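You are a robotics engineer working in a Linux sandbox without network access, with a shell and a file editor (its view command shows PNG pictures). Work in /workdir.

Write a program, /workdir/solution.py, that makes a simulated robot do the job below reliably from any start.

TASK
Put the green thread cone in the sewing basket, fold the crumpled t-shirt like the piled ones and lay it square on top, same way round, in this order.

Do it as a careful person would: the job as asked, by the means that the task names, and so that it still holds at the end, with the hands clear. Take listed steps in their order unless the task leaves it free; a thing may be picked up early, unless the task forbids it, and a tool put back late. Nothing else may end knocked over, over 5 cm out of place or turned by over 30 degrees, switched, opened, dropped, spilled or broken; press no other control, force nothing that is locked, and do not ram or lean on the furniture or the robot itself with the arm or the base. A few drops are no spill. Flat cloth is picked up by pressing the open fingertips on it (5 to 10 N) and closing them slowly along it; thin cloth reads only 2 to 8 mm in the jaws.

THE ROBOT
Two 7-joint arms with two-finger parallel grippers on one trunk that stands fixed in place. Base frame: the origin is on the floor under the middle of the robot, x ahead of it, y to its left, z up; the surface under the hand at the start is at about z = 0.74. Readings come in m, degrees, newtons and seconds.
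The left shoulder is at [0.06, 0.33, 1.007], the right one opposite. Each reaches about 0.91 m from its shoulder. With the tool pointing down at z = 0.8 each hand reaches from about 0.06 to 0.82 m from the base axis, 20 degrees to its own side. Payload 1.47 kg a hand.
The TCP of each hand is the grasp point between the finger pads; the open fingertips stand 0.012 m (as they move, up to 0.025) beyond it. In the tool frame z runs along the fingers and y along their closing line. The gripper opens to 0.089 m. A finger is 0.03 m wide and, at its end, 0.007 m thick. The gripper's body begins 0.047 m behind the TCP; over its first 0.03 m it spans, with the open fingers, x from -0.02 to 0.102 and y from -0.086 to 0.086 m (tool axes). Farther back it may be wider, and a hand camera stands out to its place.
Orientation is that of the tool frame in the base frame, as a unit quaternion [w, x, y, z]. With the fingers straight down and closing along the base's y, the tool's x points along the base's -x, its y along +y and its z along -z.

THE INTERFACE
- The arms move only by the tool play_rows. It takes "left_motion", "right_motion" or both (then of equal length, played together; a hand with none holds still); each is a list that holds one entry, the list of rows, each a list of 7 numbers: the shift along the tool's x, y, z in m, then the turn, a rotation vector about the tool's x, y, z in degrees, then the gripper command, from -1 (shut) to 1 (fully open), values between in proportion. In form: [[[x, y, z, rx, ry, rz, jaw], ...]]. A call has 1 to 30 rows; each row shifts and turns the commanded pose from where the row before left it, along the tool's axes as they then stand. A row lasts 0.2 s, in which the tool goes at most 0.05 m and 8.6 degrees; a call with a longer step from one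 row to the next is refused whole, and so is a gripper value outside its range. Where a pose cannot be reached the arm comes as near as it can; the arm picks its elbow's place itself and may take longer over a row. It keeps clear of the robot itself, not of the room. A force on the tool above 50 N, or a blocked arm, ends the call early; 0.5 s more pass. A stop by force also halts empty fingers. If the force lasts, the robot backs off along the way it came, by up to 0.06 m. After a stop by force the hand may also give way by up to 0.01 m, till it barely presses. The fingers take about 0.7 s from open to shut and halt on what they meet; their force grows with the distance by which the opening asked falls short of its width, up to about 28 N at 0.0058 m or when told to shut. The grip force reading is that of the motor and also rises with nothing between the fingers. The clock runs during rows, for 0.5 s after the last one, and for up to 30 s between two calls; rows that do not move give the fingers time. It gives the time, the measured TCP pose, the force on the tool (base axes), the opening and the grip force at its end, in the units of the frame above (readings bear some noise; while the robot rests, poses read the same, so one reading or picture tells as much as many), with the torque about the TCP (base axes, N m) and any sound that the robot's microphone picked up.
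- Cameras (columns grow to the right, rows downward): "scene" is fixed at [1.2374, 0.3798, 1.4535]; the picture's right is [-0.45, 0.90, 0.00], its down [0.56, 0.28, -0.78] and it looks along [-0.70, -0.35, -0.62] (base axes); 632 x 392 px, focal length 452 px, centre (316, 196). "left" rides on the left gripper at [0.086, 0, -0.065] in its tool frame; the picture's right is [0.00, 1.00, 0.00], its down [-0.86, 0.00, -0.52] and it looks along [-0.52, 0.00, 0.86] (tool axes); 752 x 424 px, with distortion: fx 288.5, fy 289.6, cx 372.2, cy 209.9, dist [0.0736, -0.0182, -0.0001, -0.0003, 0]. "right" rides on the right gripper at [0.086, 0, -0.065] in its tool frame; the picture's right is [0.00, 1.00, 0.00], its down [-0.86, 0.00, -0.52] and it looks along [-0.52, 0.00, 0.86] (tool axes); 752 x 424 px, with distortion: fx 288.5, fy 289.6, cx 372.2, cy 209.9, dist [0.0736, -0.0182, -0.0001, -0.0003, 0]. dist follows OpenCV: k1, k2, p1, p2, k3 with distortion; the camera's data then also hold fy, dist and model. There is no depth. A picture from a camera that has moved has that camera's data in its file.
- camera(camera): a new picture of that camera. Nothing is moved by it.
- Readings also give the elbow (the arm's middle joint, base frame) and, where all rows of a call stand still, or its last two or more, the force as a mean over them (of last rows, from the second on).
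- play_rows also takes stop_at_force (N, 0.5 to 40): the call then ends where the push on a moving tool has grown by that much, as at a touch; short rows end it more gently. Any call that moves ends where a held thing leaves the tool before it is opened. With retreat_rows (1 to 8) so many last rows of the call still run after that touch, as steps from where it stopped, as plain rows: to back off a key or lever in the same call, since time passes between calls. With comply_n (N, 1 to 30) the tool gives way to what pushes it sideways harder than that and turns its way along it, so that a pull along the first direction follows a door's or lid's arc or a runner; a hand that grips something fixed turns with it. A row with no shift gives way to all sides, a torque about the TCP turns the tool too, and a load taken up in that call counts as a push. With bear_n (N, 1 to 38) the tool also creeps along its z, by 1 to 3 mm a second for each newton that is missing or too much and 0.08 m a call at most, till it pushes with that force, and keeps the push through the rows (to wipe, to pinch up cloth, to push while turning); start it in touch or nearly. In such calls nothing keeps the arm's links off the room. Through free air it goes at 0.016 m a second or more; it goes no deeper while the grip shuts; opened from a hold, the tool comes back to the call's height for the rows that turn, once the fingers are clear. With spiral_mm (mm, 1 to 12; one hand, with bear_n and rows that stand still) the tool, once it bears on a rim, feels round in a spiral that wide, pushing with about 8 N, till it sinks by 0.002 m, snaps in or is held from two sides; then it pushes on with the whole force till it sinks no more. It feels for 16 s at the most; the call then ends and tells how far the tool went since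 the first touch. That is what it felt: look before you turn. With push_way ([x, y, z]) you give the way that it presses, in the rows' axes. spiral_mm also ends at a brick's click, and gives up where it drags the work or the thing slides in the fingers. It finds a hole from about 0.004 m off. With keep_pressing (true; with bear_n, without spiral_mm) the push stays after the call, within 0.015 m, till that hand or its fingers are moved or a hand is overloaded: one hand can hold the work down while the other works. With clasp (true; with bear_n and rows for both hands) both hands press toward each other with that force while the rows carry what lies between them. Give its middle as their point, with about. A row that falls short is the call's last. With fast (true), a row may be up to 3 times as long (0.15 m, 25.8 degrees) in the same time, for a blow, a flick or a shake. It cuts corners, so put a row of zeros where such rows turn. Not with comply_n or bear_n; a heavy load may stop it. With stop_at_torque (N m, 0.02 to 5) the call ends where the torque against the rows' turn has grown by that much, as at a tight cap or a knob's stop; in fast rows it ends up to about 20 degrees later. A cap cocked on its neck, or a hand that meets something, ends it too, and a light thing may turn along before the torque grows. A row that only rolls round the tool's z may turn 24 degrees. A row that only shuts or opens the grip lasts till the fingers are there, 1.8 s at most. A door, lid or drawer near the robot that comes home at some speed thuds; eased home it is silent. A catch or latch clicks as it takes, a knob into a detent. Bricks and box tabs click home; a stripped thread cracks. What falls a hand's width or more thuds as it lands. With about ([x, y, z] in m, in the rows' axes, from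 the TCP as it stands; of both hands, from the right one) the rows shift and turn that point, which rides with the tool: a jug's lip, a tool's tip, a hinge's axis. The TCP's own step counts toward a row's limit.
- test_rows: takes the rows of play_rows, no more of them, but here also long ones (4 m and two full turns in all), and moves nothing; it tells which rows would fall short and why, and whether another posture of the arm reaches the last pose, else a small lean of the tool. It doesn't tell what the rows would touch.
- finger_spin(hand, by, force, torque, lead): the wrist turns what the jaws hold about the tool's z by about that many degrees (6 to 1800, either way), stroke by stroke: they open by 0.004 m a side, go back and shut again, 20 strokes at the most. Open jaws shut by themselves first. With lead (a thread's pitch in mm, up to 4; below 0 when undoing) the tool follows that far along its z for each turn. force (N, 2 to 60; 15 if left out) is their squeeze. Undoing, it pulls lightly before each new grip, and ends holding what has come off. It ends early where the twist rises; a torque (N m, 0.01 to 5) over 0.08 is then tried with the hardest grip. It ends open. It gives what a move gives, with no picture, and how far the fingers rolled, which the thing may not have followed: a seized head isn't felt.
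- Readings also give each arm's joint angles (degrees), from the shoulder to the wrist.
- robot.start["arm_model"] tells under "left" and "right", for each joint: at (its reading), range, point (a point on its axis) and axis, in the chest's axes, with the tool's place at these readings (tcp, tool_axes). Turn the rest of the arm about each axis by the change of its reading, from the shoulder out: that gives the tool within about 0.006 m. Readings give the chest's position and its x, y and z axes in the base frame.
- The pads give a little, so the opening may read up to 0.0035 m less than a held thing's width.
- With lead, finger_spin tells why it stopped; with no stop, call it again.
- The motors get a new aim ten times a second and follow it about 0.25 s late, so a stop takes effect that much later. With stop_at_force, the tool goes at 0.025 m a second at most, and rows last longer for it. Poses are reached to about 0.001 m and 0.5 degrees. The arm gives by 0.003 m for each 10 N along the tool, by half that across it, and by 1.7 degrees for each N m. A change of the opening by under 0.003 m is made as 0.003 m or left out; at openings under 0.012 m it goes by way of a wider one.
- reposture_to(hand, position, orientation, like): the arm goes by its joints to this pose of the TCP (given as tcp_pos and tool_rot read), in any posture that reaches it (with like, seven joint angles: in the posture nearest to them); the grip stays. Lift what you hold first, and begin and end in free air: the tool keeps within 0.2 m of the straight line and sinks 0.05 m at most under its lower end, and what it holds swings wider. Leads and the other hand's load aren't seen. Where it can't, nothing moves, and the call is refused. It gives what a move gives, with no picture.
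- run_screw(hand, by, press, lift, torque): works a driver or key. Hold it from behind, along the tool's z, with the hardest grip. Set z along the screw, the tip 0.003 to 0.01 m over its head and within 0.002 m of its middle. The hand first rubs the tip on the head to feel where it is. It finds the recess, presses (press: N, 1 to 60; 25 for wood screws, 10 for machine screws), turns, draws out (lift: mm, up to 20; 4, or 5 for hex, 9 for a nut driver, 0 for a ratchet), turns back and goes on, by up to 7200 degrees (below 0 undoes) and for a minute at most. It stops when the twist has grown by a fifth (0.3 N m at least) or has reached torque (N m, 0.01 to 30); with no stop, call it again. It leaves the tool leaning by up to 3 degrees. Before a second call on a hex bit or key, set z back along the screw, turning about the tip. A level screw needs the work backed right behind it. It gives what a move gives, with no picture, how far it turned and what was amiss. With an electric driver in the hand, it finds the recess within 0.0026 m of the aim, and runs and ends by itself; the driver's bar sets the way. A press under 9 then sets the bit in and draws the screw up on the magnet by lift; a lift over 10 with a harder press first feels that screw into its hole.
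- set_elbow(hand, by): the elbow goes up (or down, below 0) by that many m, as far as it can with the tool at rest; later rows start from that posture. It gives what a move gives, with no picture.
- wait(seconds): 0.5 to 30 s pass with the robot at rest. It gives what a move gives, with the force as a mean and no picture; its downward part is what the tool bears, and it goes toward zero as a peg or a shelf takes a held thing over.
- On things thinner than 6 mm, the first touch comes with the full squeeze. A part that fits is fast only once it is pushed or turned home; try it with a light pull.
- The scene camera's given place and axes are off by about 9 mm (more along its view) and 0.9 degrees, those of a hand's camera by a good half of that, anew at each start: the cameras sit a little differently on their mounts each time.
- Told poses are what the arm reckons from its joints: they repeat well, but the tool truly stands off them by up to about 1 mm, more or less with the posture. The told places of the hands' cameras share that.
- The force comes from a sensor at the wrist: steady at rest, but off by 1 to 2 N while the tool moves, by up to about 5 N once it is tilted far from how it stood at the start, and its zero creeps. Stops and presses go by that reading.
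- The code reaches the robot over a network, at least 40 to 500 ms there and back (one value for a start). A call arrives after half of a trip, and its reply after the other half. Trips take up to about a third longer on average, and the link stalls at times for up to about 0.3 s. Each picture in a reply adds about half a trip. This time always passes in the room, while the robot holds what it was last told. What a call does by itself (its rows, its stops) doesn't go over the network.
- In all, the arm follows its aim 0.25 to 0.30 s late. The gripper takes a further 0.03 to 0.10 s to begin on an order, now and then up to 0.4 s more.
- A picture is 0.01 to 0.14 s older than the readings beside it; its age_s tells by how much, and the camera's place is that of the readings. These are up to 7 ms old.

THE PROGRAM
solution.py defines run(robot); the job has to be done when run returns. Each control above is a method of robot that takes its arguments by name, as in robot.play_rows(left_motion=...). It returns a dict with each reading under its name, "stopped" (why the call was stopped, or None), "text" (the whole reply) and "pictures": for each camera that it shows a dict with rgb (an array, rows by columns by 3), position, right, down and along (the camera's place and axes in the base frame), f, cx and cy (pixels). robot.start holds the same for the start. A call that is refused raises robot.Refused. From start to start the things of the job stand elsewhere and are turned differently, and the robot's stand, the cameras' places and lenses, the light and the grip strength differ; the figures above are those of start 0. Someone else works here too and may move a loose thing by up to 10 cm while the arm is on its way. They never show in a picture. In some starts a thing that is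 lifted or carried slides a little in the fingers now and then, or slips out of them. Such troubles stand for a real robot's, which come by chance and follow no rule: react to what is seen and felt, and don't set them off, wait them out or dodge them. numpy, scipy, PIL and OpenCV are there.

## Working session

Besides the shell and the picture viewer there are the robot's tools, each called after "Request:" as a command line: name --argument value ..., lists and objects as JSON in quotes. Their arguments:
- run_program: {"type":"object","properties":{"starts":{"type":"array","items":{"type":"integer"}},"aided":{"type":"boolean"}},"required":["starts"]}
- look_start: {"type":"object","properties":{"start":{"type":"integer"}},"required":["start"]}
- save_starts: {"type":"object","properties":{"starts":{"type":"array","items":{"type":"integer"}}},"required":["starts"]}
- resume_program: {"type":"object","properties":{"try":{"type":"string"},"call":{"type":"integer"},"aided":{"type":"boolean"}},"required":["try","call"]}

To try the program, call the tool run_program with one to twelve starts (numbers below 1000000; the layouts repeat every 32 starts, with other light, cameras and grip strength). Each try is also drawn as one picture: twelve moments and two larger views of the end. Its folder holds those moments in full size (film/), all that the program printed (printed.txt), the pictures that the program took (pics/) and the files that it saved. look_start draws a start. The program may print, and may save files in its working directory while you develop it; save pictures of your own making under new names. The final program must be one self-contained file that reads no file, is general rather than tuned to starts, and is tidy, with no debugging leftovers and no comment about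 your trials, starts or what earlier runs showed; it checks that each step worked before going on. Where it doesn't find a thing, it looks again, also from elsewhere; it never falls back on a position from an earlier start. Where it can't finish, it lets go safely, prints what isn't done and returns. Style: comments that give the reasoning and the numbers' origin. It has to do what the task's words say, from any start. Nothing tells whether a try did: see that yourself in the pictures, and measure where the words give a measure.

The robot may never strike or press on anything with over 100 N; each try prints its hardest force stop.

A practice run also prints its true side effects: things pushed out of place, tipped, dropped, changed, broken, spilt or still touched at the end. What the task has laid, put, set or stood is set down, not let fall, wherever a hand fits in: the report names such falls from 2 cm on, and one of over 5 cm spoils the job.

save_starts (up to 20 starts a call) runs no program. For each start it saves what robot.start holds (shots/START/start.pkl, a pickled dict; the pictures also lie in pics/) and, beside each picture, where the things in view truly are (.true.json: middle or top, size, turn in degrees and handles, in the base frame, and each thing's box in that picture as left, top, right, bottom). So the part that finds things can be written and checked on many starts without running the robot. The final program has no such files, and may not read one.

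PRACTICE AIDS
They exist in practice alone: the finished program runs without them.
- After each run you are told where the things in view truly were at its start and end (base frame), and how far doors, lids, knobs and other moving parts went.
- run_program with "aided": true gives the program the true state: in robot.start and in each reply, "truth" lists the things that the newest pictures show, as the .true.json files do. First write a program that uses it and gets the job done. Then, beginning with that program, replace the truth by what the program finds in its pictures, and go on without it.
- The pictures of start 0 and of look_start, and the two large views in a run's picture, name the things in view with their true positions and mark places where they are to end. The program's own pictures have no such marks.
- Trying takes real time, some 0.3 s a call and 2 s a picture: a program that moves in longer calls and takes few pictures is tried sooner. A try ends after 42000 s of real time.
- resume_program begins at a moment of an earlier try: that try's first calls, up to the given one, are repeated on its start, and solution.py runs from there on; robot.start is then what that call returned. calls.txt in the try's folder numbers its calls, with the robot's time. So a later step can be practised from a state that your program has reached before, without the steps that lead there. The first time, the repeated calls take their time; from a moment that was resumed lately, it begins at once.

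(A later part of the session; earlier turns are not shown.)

```bash
cd /workdir; for s in 7 10 13 4 27 22 26; do echo == $s; grep -E "FIT|TAKE|TROUBLE" runs/012_start$s/log.txt | cut -c1-170 | head -40; done
```

```text
== 7
   FIT score 0.25 hem 0 sleeves 0 area 0.031 angle 148 face_up None [ 0.669 -0.183]
   FIT score 0.34 hem 0 sleeves 0 area 0.052 angle -168 face_up False [0.787 0.11 ]
   TAKE corners True [array([0.49 , 0.272]), array([ 0.454, -0.108])]
   FIT score 0.51 hem 0 sleeves 0 area 0.077 angle -114 face_up None [0.469 0.231]
   TAKE corners True [array([0.608, 0.168]), array([ 0.343, -0.139])]
   FIT score 0.45 hem 0 sleeves 0 area 0.074 angle 32 face_up False [ 0.202 -0.067]
   TAKE corners True [array([0.582, 0.157]), array([ 0.362, -0.148])]
   FIT score 0.47 hem 0 sleeves 0 area 0.064 angle 27 face_up False [ 0.191 -0.042]
   FIT score 0.40 hem 0 sleeves 0 area 0.045 angle 27 face_up None [0.138 0.017]
   TAKE corners True [array([0.452, 0.29 ]), array([ 0.354, -0.046])]
   FIT score 0.43 hem 0 sleeves 0 area 0.089 angle -118 face_up None [0.484 0.26 ]
   TAKE corners True [array([0.334, 0.277]), array([ 0.337, -0.142])]
   FIT score 0.53 hem 0 sleeves 0 area 0.095 angle -113 face_up None [0.48  0.262]
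   TAKE corners True [array([0.327, 0.28 ]), array([ 0.338, -0.145])]
   FIT score 0.55 hem 0 sleeves 0 area 0.094 angle -116 face_up None [0.491 0.258]
   FIT score 0.42 hem 0 sleeves 0 area 0.051 angle -24 face_up False [0.147 0.219]
   TAKE corners True [array([ 0.382, -0.083]), array([0.451, 0.298])]
   TROUBLE the shirt could not be spread out run run run
== 10
   TROUBLE the thread cone has moved carry run run
   FIT score 0.25 hem 0 sleeves 0 area 0.032 angle 145 face_up None [ 0.65 -0.27]
   FIT score 0.41 hem 0 sleeves 0 area 0.055 angle 107 face_up True [ 0.605 -0.179]
   TAKE corners True [array([ 0.474, -0.15 ]), array([0.521, 0.244])]
   FIT score 0.51 hem 0 sleeves 0 area 0.079 angle 112 face_up None [ 0.459 -0.114]
   TAKE corners True [array([ 0.599, -0.047]), array([0.34, 0.27])]
   FIT score 0.43 hem 0 sleeves 0 area 0.081 angle 97 face_up None [ 0.401 -0.154]
   TAKE corners True [array([ 0.348, -0.142]), array([0.347, 0.273])]
   FIT score 0.42 hem 0 sleeves 0 area 0.088 angle -93 face_up None [0.395 0.273]
   FIT score 0.36 hem 0 sleeves 0 area 0.046 angle -160 face_up False [0.798 0.14 ]
   TAKE corners True [array([0.438, 0.261]), array([ 0.502, -0.097])]
   FIT score 0.76 hem 0 sleeves 1 area 0.091 angle -55 face_up True [0.265 0.239]
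   TAKE corners True [array([0.642, 0.122]), array([ 0.337, -0.144])]
   FIT score 0.98 hem 0 sleeves 0 area 0.107 angle -177 face_up None [0.665 0.042]
   TAKE corners True [array([0.349, 0.256]), array([0.656, 0.19 ])]
   FIT score 0.90 hem 0 sleeves 1 area 0.130 angle -77 face_up False [0.472 0.244]
   TAKE sleeves True [array([ 0.776, -0.011]), array([ 0.334, -0.125])]
   FIT score 0.91 hem 1 sleeves 1 area 0.104 angle -176 face_up None [0.636 0.067]
   TAKE hem True [array([ 0.64 , -0.081]), array([0.625, 0.216])]
   TROUBLE the shirt could not be spread out run run run
== 13
   FIT score 0.24 hem 0 sleeves 0 area 0.030 angle 143 face_up None [ 0.578 -0.277]
   FIT score 0.44 hem 0 sleeves 0 area 0.055 angle -11 face_up True [0.148 0.032]
   TAKE corners True [array([0.464, 0.204]), array([ 0.481, -0.185])]
   FIT score 0.44 hem 0 sleeves 0 area 0.080 angle -34 face_up False [0.21  0.156]
   TAKE corners True [array([0.603, 0.096]), array([ 0.337, -0.215])]
   FIT score 0.42 hem 0 sleeves 0 area 0.083 angle 37 face_up False [ 0.24  -0.158]
   TAKE corners True [array([0.605, 0.089]), array([ 0.348, -0.217])]
   FIT score 0.46 hem 0 sleeves 0 area 0.064 angle 26 face_up None [ 0.172 -0.131]
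   FIT score 0.36 hem 0 sleeves 0 area 0.047 angle -7 face_up False [0.134 0.049]
   TAKE corners True [array([0.447, 0.213]), array([ 0.467, -0.149])]
   FIT score 0.53 hem 0 sleeves 0 area 0.086 angle -31 face_up False [0.206 0.132]
   TAKE corners True [array([ 0.61 , -0.035]), array([0.338, 0.211])]
   FIT score 0.41 hem 0 sleeves 0 area 0.072 angle 94 face_up None [ 0.497 -0.17 ]
   TAKE corners True [array([0.615, 0.007]), array([0.338, 0.203])]
   FIT score 0.38 hem 0 sleeves 0 area 0.075 angle 4 face_up None [ 0.326 -0.051]
   FIT score 0.32 hem 0 sleeves 0 area 0.043 angle -45 face_up None [0.168 0.073]
   TAKE corners True [array([0.383, 0.071]), array([ 0.47 , -0.217])]
   TROUBLE the shirt could not be spread out run run run
== 4
   FIT score 0.25 hem 0 sleeves 0 area 0.031 angle 134 face_up None [ 0.625 -0.369]
   FIT score 0.46 hem 0 sleeves 0 area 0.059 angle -121 face_up True [0.627 0.115]
   TAKE corners True [array([0.483, 0.125]), array([ 0.506, -0.277])]
   FIT score 0.52 hem 0 sleeves 0 area 0.082 angle -116 face_up None [0.474 0.082]
   TAKE corners True [array([0.611, 0.01 ]), array([ 0.334, -0.298])]
   FIT score 0.46 hem 0 sleeves 0 area 0.077 angle 32 face_up False [ 0.203 -0.229]
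   TAKE corners True [array([ 0.573, -0.005]), array([ 0.352, -0.309])]
   FIT score 0.37 hem 0 sleeves 0 area 0.063 angle -128 face_up None [0.469 0.11 ]
   FIT score 0.35 hem 0 sleeves 0 area 0.043 angle -19 face_up False [0.1   0.006]
   TAKE corners True [array([0.468, 0.131]), array([ 0.375, -0.252])]
   FIT score 0.48 hem 0 sleeves 0 area 0.086 angle -29 face_up False [0.193 0.042]
   TAKE corners True [array([0.605, 0.013]), array([ 0.336, -0.307])]
   FIT score 0.45 hem 0 sleeves 0 area 0.083 angle -27 face_up False [0.205 0.028]
   TAKE corners True [array([0.595, 0.01 ]), array([ 0.362, -0.316])]
   FIT score 0.39 hem 0 sleeves 0 area 0.058 angle -126 face_up None [0.446 0.08 ]
   FIT score 0.39 hem 0 sleeves 0 area 0.054 angle -123 face_up None [0.676 0.055]
   TAKE corners True [array([ 0.46 , -0.321]), array([0.542, 0.04 ])]
   TROUBLE the shirt could not be spread out run run run
== 27
   FIT score 0.25 hem 0 sleeves 0 area 0.032 angle 137 face_up None [ 0.616 -0.172]
   FIT score 0.47 hem 0 sleeves 0 area 0.054 angle -16 face_up True [0.14  0.235]
   TAKE corners True [array([0.483, 0.388]), array([0.466, 0.002])]
   FIT score 0.44 hem 0 sleeves 0 area 0.088 angle -32 face_up False [0.231 0.317]
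   TAKE corners True [array([0.6  , 0.292]), array([ 0.343, -0.039])]
   FIT score 0.43 hem 0 sleeves 0 area 0.082 angle 37 face_up False [0.227 0.027]
   TAKE corners True [array([0.595, 0.273]), array([ 0.336, -0.043])]
   FIT score 0.41 hem 0 sleeves 0 area 0.070 angle 30 face_up False [0.204 0.053]
   FIT score 0.35 hem 0 sleeves 0 area 0.048 angle 17 face_up False [0.146 0.158]
   TAKE corners True [array([0.457, 0.404]), array([0.476, 0.038])]
   FIT score 0.49 hem 0 sleeves 0 area 0.091 angle -116 face_up None [0.477 0.326]
   TAKE corners True [array([0.607, 0.255]), array([0.343, 0.381])]
   FIT score 0.66 hem 1 sleeves 1 area 0.090 angle -1 face_up None [0.331 0.178]
   TAKE hem True [array([0.339, 0.334]), array([0.322, 0.034])]
   FIT score 0.73 hem 1 sleeves 1 area 0.093 angle 16 face_up None [0.337 0.035]
   TAKE hem True [array([0.299, 0.181]), array([ 0.363, -0.103])]
   FIT score 0.69 hem 0 sleeves 0 area 0.098 angle 17 face_up None [0.316 0.031]
   TAKE corners True [array([0.304, 0.183]), array([ 0.366, -0.111])]
   TROUBLE the shirt could not be spread out run run run
== 22
   TROUBLE stopped in row 5 (left hand): the held thing left the tool; the commanded pose is now the measured one move carry run
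   FIT score 0.25 hem 0 sleeves 0 area 0.030 angle 144 face_up None [ 0.727 -0.446]
   FIT score 0.41 hem 0 sleeves 0 area 0.049 angle 5 face_up None [ 0.152 -0.179]
   TAKE corners True [array([ 0.47 , -0.386]), array([ 0.499, -0.005])]
   FIT score 0.42 hem 0 sleeves 0 area 0.083 angle 89 face_up None [ 0.362 -0.42 ]
   TAKE corners True [array([ 0.592, -0.301]), array([ 0.333, -0.396])]
   TROUBLE stopped in row 7 (left hand): the arm was blocked (forearm on something outside); the commanded pose is now the measured one move go go_alone
   FIT score 0.49 hem 0 sleeves 0 area 0.080 angle 54 face_up False [ 0.336 -0.417]
   TAKE corners True [array([ 0.329, -0.027]), array([ 0.663, -0.224])]
   FIT score 0.43 hem 0 sleeves 0 area 0.085 angle -66 face_up False [0.301 0.032]
   TAKE corners True [array([ 0.635, -0.143]), array([0.322, 0.029])]
   FIT score 0.55 hem 0 sleeves 1 area 0.100 angle -50 face_up False [0.321 0.019]
   TAKE sleeves True [array([ 0.686, -0.094]), array([ 0.337, -0.368])]
   TROUBLE stopped in row 6 (left hand): the arm was blocked (forearm on something outside); the commanded pose is now the measured one move go go_alone
   FIT score 0.84 hem 1 sleeves 1 area 0.098 angle 180 face_up None [ 0.623 -0.18 ]
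   TAKE hem True [array([ 0.614, -0.324]), array([ 0.615, -0.029])]
   TROUBLE stopped in row 6 (left hand): the arm was blocked (forearm on something outside); the commanded pose is now the measured one move go go_alone
   TROUBLE the shirt could not be spread out run run run
== 26
   FIT score 0.24 hem 0 sleeves 0 area 0.033 angle -74 face_up None [0.482 0.442]
   FIT score 0.30 hem 0 sleeves 0 area 0.038 angle -146 face_up False [0.861 0.402]
   TAKE corners True [array([0.524, 0.428]), array([0.589, 0.112])]
   FIT score 0.79 hem 0 sleeves 1 area 0.106 angle 53 face_up True [0.388 0.025]
   TAKE sleeves False [array([0.398, 0.398]), array([0.757, 0.137])]
   TAKE sleeves True [array([0.411, 0.084]), array([0.774, 0.107])]
   FIT score 0.93 hem 1 sleeves 1 area 0.102 angle 178 face_up None [0.706 0.229]
   TAKE hem True [array([0.69 , 0.077]), array([0.71 , 0.377])]
   FIT score 0.77 hem 0 sleeves 1 area 0.107 angle 27 face_up False [0.38 0.03]
   TAKE sleeves True [array([0.587, 0.359]), array([ 0.782, -0.028])]
   FIT score 0.89 hem 1 sleeves 1 area 0.104 angle -178 face_up None [0.698 0.218]
   TAKE hem True [array([0.698, 0.064]), array([0.682, 0.365])]
   FIT score 0.69 hem 1 sleeves 1 area 0.102 angle 18 face_up None [0.455 0.063]
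   TAKE hem True [array([0.417, 0.207]), array([ 0.503, -0.084])]
   FIT score 0.57 hem 0 sleeves 1 area 0.099 angle 28 face_up False [0.363 0.029]
   TAKE corners True [array([ 0.747, -0.021]), array([0.642, 0.347])]
   FIT score 0.88 hem 1 sleeves 1 area 0.104 angle 178 face_up None [0.698 0.193]
   TAKE hem True [array([0.688, 0.044]), array([0.698, 0.341])]
   FIT score 0.66 hem 1 sleeves 1 area 0.099 angle 20 face_up None [0.461 0.069]
   TAKE hem True [array([0.412, 0.214]), array([ 0.523, -0.073])]
   TROUBLE the shirt could not be spread out run run run
```

```bash
cd /workdir; python3 dev/seq.py 012 7 10 13 -m 5 -s 1.0 -w 1
```

```text
(no output)
```

View /workdir/dev/v.png

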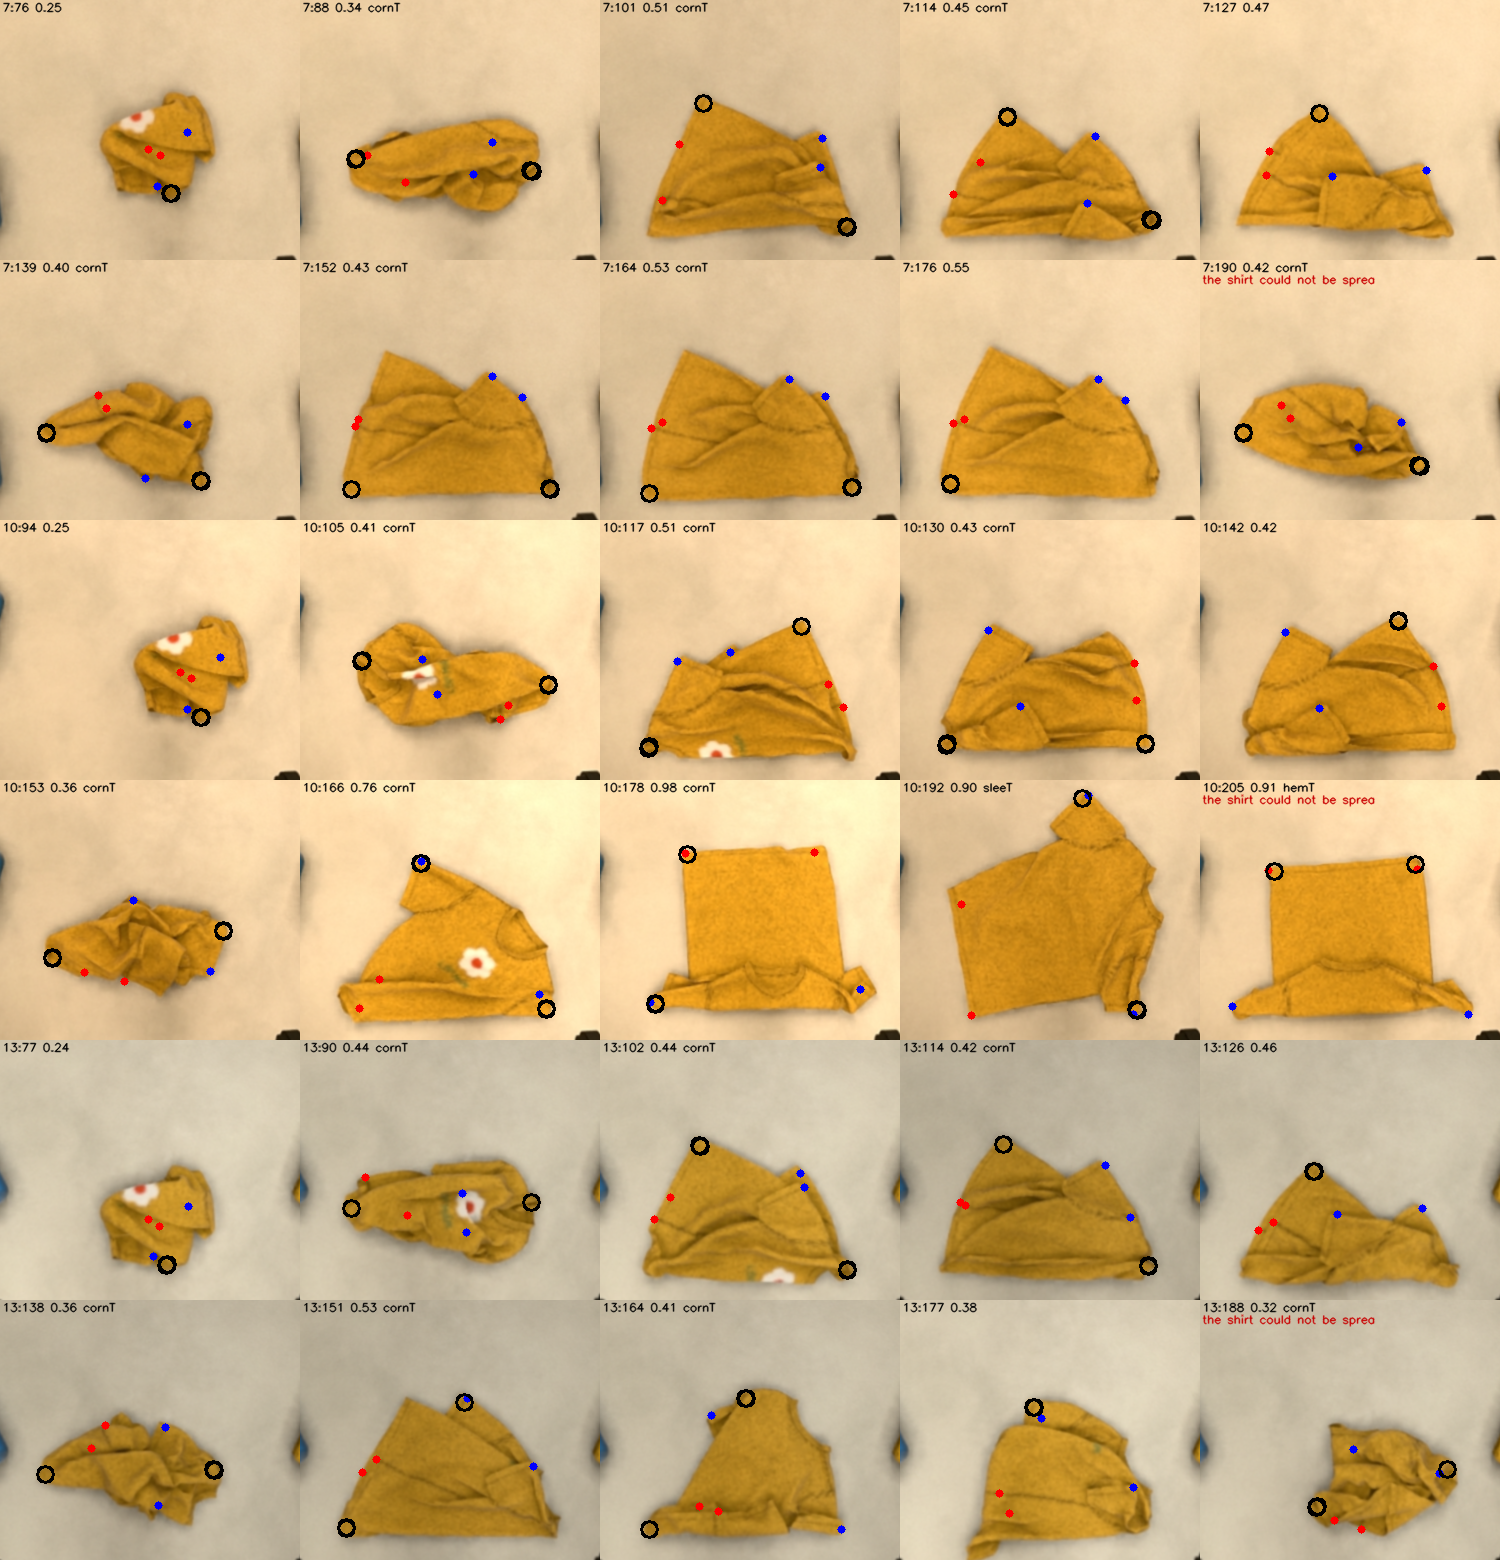

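```bash
cd /workdir; python3 dev/seq.py 012 27 22 26 -m 6 -s 0.9 -w 1; grep -B3 -A3 "blocked" runs/012_start22/log.txt | cut -c1-260 | head -50
```

```text
127 play lay:1227 t=214.4 r=62 l[ 0.338 -0.032  0.779] F[ 1.3 -1.9  1.9] w0.0023 j[ 69  14 -13 140 -71  21 123] r[ 0.353 -0.322  0.78 ] F[0.  1.9 0.6] w0.0037 j[ 18 -10 -19 165  -4  25 -23]
128 play release:806 t=217.4 r=22 l[ 0.315 -0.028  0.882] F[ 0.6 -0.5  1.3] w0.0297 j[ 70  -6  -8 144 -50  34 102] r[ 0.353 -0.324  0.889] F[-0.2  0.1  0. ] w0.0297 j[ 16 -31 -16 158  -9  52 -18]
130 play go_alone:712 t=220.6 r=2 l[0.358 0.105 0.975] F[ 0.5 -0.1  0.8] w0.0651 j[ 64 -32 -20 147 -27  52  71] r[ 0.41  -0.263  1.068] F[-0.1  0.1 -0.3] w0.0655 j[ 17 -30  -5 130  -3  72  -1] 
   !! stopped in row 7 (left hand): the arm was blocked (forearm on something outside); the commanded pose is now the measured one
   TROUBLE stopped in row 7 (left hand): the arm was blocked (forearm on something outside); the commanded pose is now the measured one move go go_alone
131 play let_go:821 t=222.3 r=1 l[0.358 0.105 0.975] F[ 0.6 -0.2  1.2] w0.0851 j[ 64 -32 -20 147 -27  52  71]
132 repo let_go:822 t=224.5 r=2 l[0.42  0.3   1.065] F[0.6 0.2 0.7] w0.0851 j[  4 -23   0 123   0  79  30]
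133 play let_go:821 t=226.1 r=1 r[ 0.41  -0.263  1.068] F[ 0.   0.2 -0.1] w0.0856 j[ 17 -30  -5 130  -3  72  -1]
--
174 play lay:1227 t=321.9 r=72 l[0.34  0.055 0.777] F[ 0.7 -1.7  1. ] w0.0023 j[ 40   5   6 151 -90  19 132] r[ 0.35  -0.414  0.781] F[0.1 1.5 0.4] w0.0037 j[ 10 -11 -32 166  15  21 -58]
175 play release:806 t=324.1 r=20 l[0.315 0.059 0.88 ] F[ 0.3 -0.5  1. ] w0.0304 j[ 50 -21   3 160 -48  28  94] r[ 0.343 -0.421  0.89 ] F[-0.2  0.5  0.1] w0.0297 j[ -1 -34 -24 160  -3  48 -42]
177 play go_alone:712 t=327.0 r=2 l[0.342 0.122 0.952] F[ 0.6 -0.1  0.6] w0.0564 j[ 50 -36  -7 157 -26  43  66] r[ 0.384 -0.356  1.016] F[-0.3  0.3  0.2] w0.0564 j[  2 -39  -9 145   2  64 -23] 
   !! stopped in row 6 (left hand): the arm was blocked (forearm on something outside); the commanded pose is now the measured one
   TROUBLE stopped in row 6 (left hand): the arm was blocked (forearm on something outside); the commanded pose is now the measured one move go go_alone
178 play let_go:821 t=328.6 r=1 l[0.342 0.122 0.952] F[ 0.5 -0.3  0.6] w0.0764 j[ 50 -36  -7 157 -26  43  66]
179 repo let_go:822 t=330.6 r=2 l[0.421 0.3   1.065] F[0.1 0.2 0.3] w0.0764 j[  5 -23   0 123   0  80  30]
180 play let_go:821 t=332.2 r=1 r[ 0.384 -0.356  1.016] F[-0.1  0.4  0.2] w0.0764 j[  2 -39  -9 145   2  64 -23]
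--
193 play lay:1227 t=366.2 r=51 l[0.34  0.056 0.778] F[ 1.  -2.   1.9] w0.0044 j[ 30   5  16 151 -92  20 132] r[ 0.349 -0.207  0.78 ] F[0.  1.9 0.2] w0.0044 j[ 12  -8  13 165 -24  18  47]
194 play release:806 t=368.4 r=17 l[0.315 0.058 0.881] F[ 0.8 -0.9  1. ] w0.0297 j[ 41 -22  13 160 -42  26  89] r[ 0.34  -0.202  0.889] F[-0.3  0.4  0.3] w0.0304 j[ 22 -31   8 161  -8  45  35]
196 play go_alone:712 t=371.4 r=2 l[0.352 0.146 0.967] F[0.4 0.3 1.3] w0.0596 j[ 43 -38  -5 156 -18  47  58] r[ 0.395 -0.192  1.049] F[-0.2  0.2  0.1] w0.0596 j[ 22 -31   4 135  -7  66  28] 
   !! stopped in row 6 (left hand): the arm was blocked (forearm on something outside); the commanded pose is now the measured one
   TROUBLE stopped in row 6 (left hand): the arm was blocked (forearm on something outside); the commanded pose is now the measured one move go go_alone
197 play let_go:821 t=373.2 r=1 l[0.352 0.146 0.967] F[0.5 0.4 1.3] w0.0796 j[ 43 -38  -5 156 -18  47  58]
198 repo let_go:822 t=375.0 r=1 l[0.421 0.299 1.065] F[0.5 0.7 0.9] w0.0796 j[  4 -23   0 123   0  80  30]
199 play let_go:821 t=376.6 r=1 r[ 0.395 -0.192  1.049] F[-0.2  0.3  0.3] w0.0796 j[ 22 -31   4 135  -7  66  28]
```

View /workdir/dev/v.png

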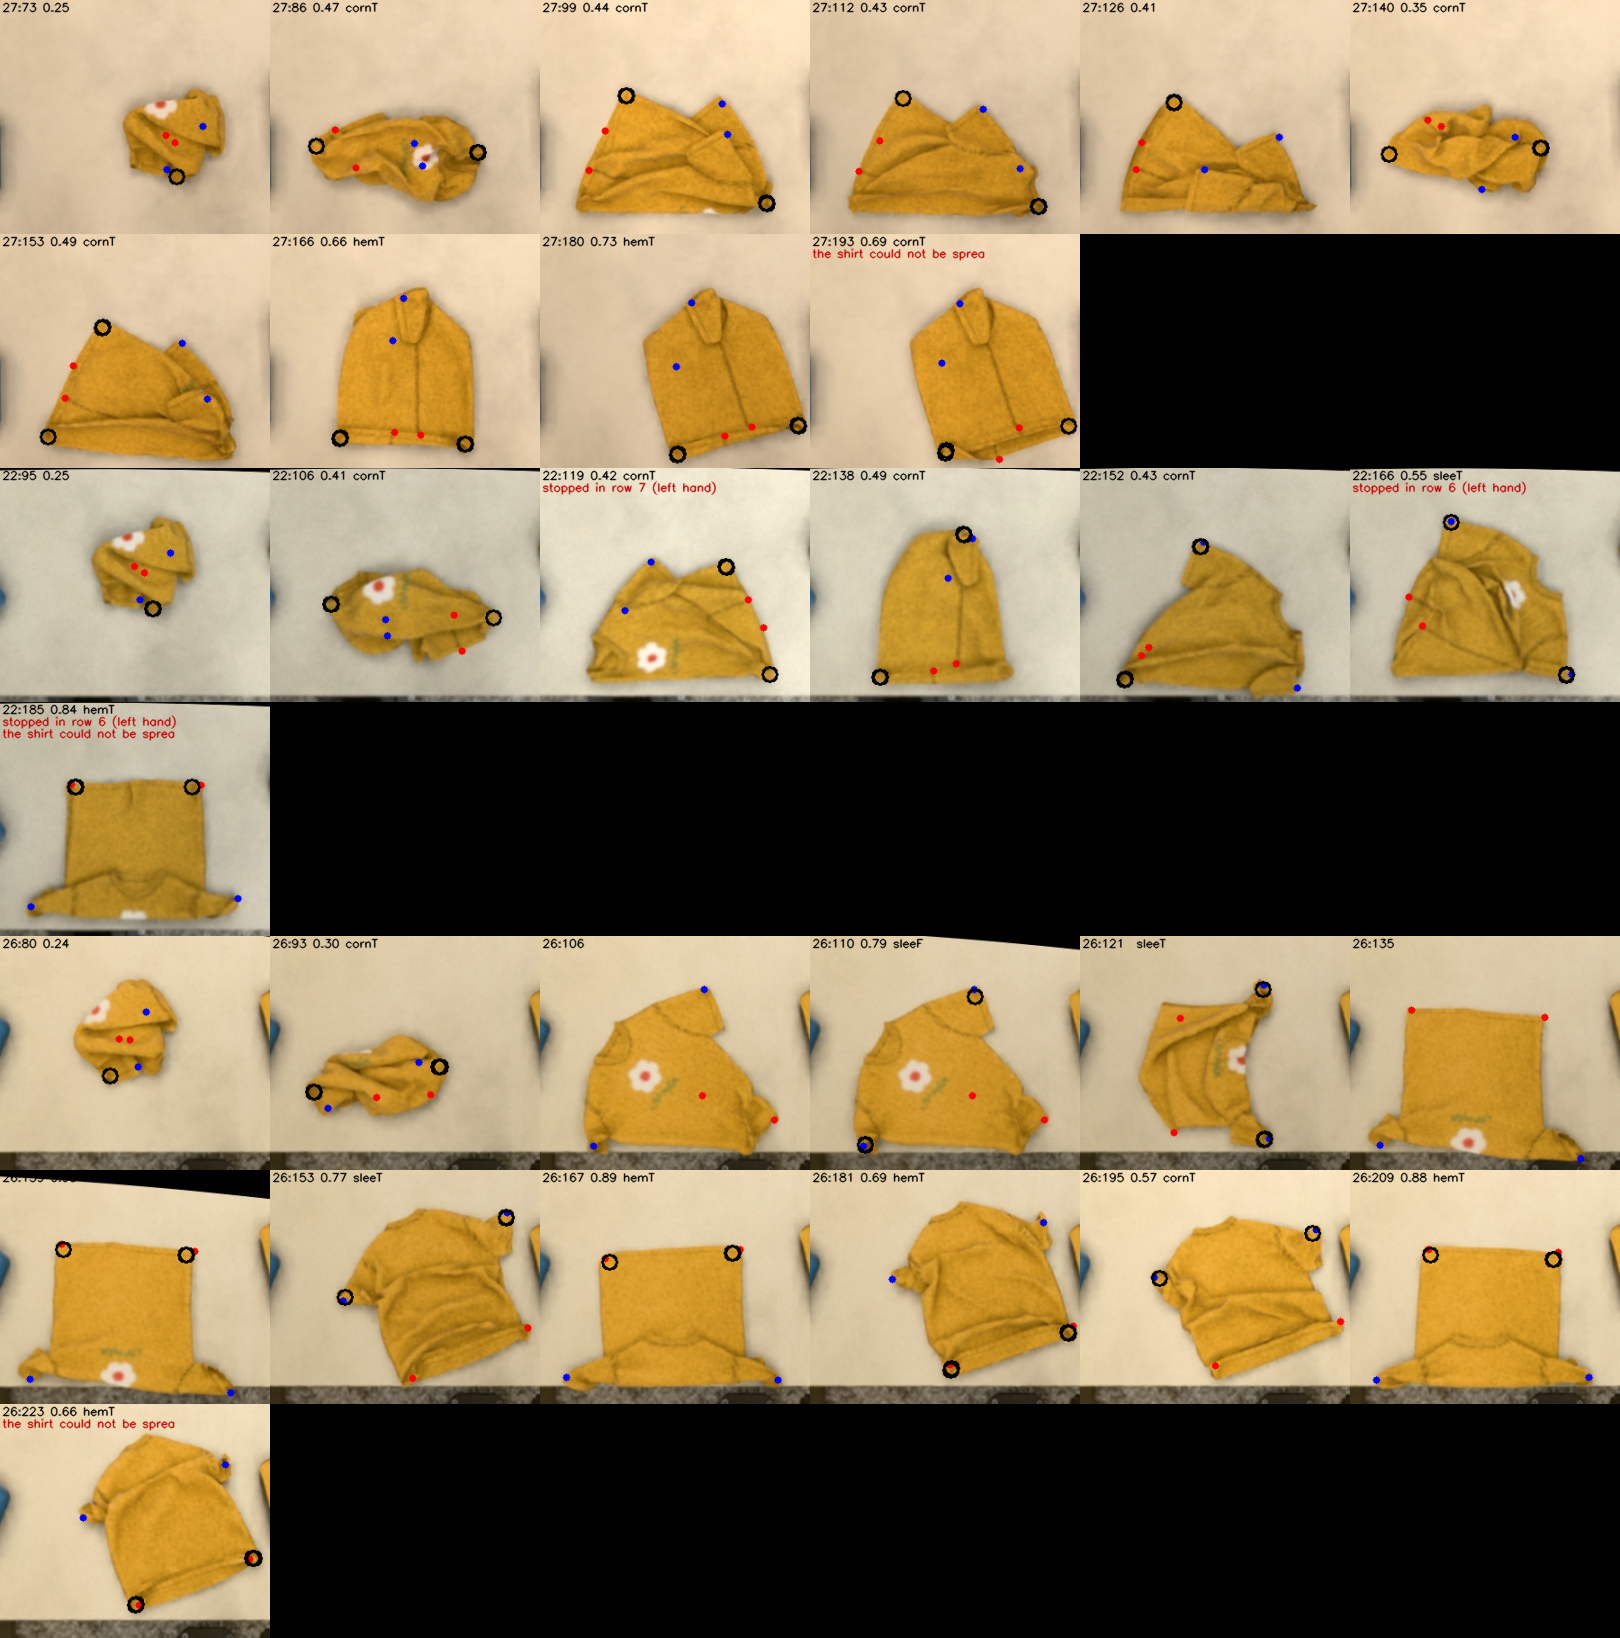

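```bash
cd /workdir; ls runs/012_start22 runs/012_start22/film; ls shots/22 shots/22/pics; grep -l "blocked" runs/*/log.txt; cat runs/012_start22/printed.txt | head; python3 -c "
import pickle,numpy as np
s=pickle.load(open('shots/22/start.pkl','rb'))
print({k:v for k,v in s.items() if k not in('pictures','arm_model','text','truth')})
print(s['arm_model']['left'])
"
```

```text
runs/012_start22:
005_survey.pkl
008_survey.pkl
011_calibrate.pkl
015_calibrate.pkl
018_calibrate.pkl
021_calibrate.pkl
024_calibrate.pkl
028_calibrate.pkl
031_calibrate.pkl
034_calibrate.pkl
038_survey.pkl
041_run.pkl
044_find.pkl
048_find.pkl
051_find.pkl
054_carry.pkl
065_find.pkl
068_find.pkl
071_find.pkl
074_carry.pkl
079_follow_basket.pkl
085_find.pkl
088_find.pkl
091_run.pkl
095_run.pkl
106_run.pkl
119_run.pkl
138_run.pkl
152_run.pkl
166_run.pkl
185_run.pkl
calls.txt
film
film.png
log.txt
pics
printed.txt
solution.py

runs/012_start22/film:
00_0s.png
01_26s.png
02_45s.png
03_70s.png
04_87s.png
05_116s.png
06_137s.png
07_176s.png
08_210s.png
09_263s.png
10_315s.png
11_386s.png
shots/22:
pics
start.pkl

shots/22/pics:
000_left.json
000_left.png
000_left.true.json
000_right.json
000_right.png
000_right.true.json
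000_scene.json
000_scene.png
000_scene.true.json
runs/008_start1/log.txt
runs/008_start10/log.txt
runs/008_start23/log.txt
runs/012_start22/log.txt
Not done: the shirt could not be spread out
{'stopped': None, 'time': 0.0, 'left_tcp_pos': [0.4597, 0.053, 1.0097], 'left_tool_rot': [0.0, 0.0, 1.0, 0.0], 'left_force': [0.0, 0.0, 0.0], 'left_ft_torque': [0.0, 0.0, 0.0], 'left_gripper_width': 0.0888, 'left_grip_force': 0.0, 'left_joint angles': [27.1, 1.8, 7.7, 107.8, -0.3, 70.4, -145.1], 'left_elbow': [0.1111, 0.2961, 1.2979], 'right_tcp_pos': [0.3856, -0.2551, 1.0764], 'right_tool_rot': [0.0, 0.0, 1.0, 0.0], 'right_force': [0.0, 0.0, 0.0], 'right_ft_torque': [0.0, 0.0, 0.0], 'right_gripper_width': 0.0888, 'right_grip_force': 0.0, 'right_joint angles': [74.5, -42.8, -41.5, 123.8, -26.8, 90.8, -139.0], 'right_elbow': [0.0481, -0.5028, 1.2488], 'chest position': [0.0, -0.0001, 1.0071], 'chest axes': [[1.0, 0.0, 0.0], [0.0, 1.0, 0.0], [0.0, 0.0, 1.0]]}
{'at': [27.08, 1.81, 7.74, 107.77, -0.26, 70.44, -145.09], 'range': [[-175.0, 175.0], [-116.0, 118.0], [-175.0, 175.0], [-3.0, 181.0], [-175.0, 175.0], [-95.0, 178.0], [-175.0, 175.0]], 'point': [[0.06, 0.33, 0.0], [0.06, 0.33, 0.0], [0.0682, 0.3258, 0.2929], [0.1113, 0.2958, 0.2912], [0.3975, 0.0966, 0.2496], [0.3975, 0.0966, 0.2496], [0.4598, 0.0531, 0.1526]], 'axis': [[0.0, 0.0, -1.0], [0.4552, 0.8904, 0.0], [-0.0281, 0.0144, -0.9995], [0.5709, 0.821, -0.0043], [-0.7728, 0.5392, 0.3348], [0.5722, 0.8201, 0.0001], [0.0, -0.0001, 1.0]], 'slides': [False, False, False, False, False, False, False], 'tcp': [0.4598, 0.0531, 0.0028], 'tool_axes': [[-1.0, -0.0002, 0.0], [-0.0002, 1.0, 0.0001], [0.0, 0.0001, -1.0]]}
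```

```bash
cd /workdir; python3 - <<'E'
import cv2,glob,numpy as np
f=sorted(glob.glob('runs/012_start22/film/*'))
ims=[cv2.imread(x) for x in f[3:11:2]]
print(f,[i.shape for i in ims])
cv2.imwrite('dev/v.png',np.vstack([np.hstack(ims[:2]),np.hstack(ims[2:4])]))
E
```

```text
['runs/012_start22/film/00_0s.png', 'runs/012_start22/film/01_26s.png', 'runs/012_start22/film/02_45s.png', 'runs/012_start22/film/03_70s.png', 'runs/012_start22/film/04_87s.png', 'runs/012_start22/film/05_116s.png', 'runs/012_start22/film/06_137s.png', 'runs/012_start22/film/07_176s.png', 'runs/012_start22/film/08_210s.png', 'runs/012_start22/film/09_263s.png', 'runs/012_start22/film/10_315s.png', 'runs/012_start22/film/11_386s.png'] [(400, 640, 3), (400, 640, 3), (400, 640, 3), (400, 640, 3)]
```

View /workdir/dev/v.png

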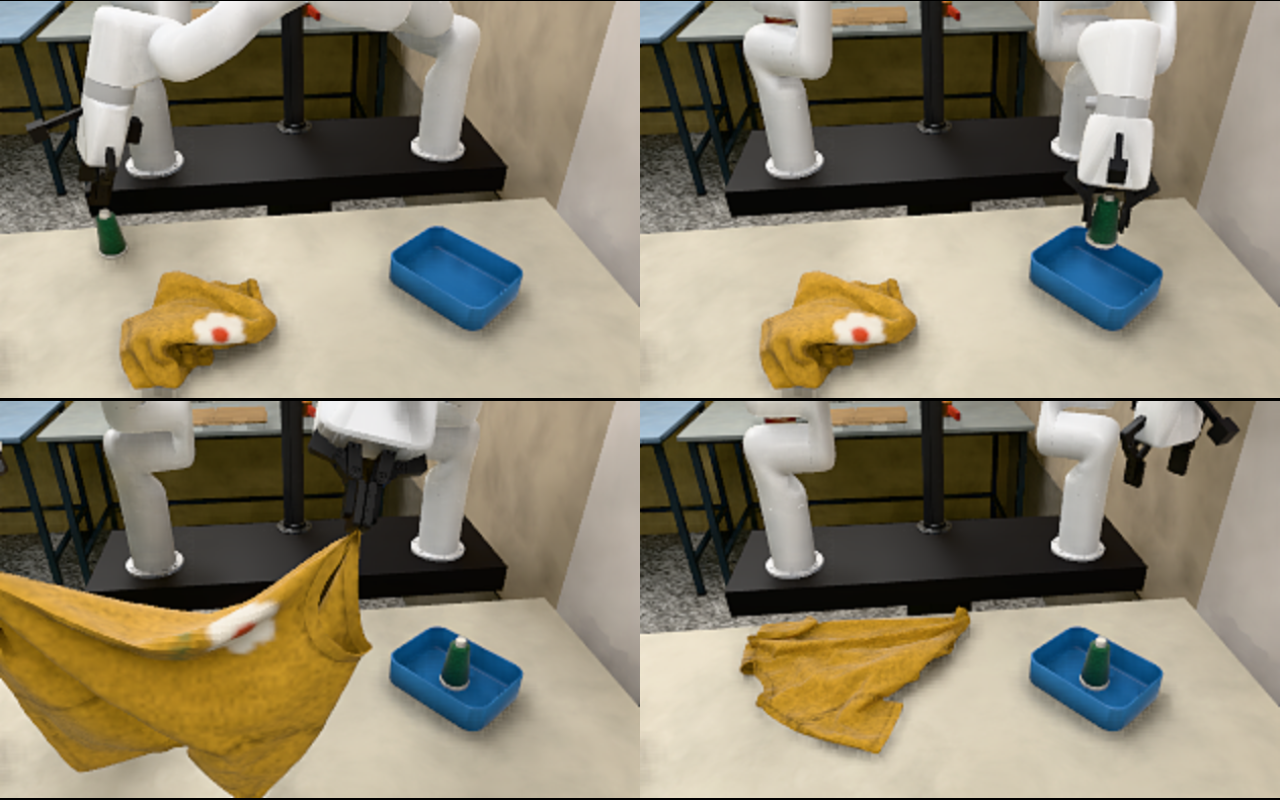

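```bash
cd /workdir; python3 - <<'E'
import cv2,glob,numpy as np,pickle
L=pickle.load(open('dev/layouts.pkl','rb'))
ims=[]
order=sorted(range(32),key=lambda n:L[n]['basket'][1])
for n in order:
    i=cv2.imread(f'shots/{n}/pics/000_scene.png'); i=cv2.resize(i,(400,248),interpolation=cv2.INTER_AREA)
    cv2.putText(i,'%d b%.2f p%.2f e%.2f'%(n,L[n]['basket'][1],L[n]['pile'][1],L[n]['edge']),(3,240),0,0.5,(0,0,255),1,cv2.LINE_AA); ims.append(i)
cv2.imwrite('dev/v.png',np.vstack([np.hstack(ims[i:i+4]) for i in range(0,32,4)]))
E
grep -h "blocked" runs/008*/log.txt | cut -c1-150 | sort | uniq -c
```

```text
      1 play 22 rows t=94.4 real 1.4 stopped in row 5 (left hand): the arm was blocked (arm near the other arm); the commanded pose is now the measured one l 
      1 play 30 rows t=72.8 real 4.5 stopped in row 20 (right hand): the arm was blocked (hand on the other arm); the commanded pose is now the measured one l
      1 play 30 rows t=74.9 real 2.0 stopped in row 4 (left hand): the arm was blocked (arm near the other arm); the commanded pose is now the measured one l 
      1 play 6 rows t=78.9 real 20.4 stopped in row 4 (left hand): the arm was blocked (arm near the other arm); the commanded pose is now the measured one l 
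```

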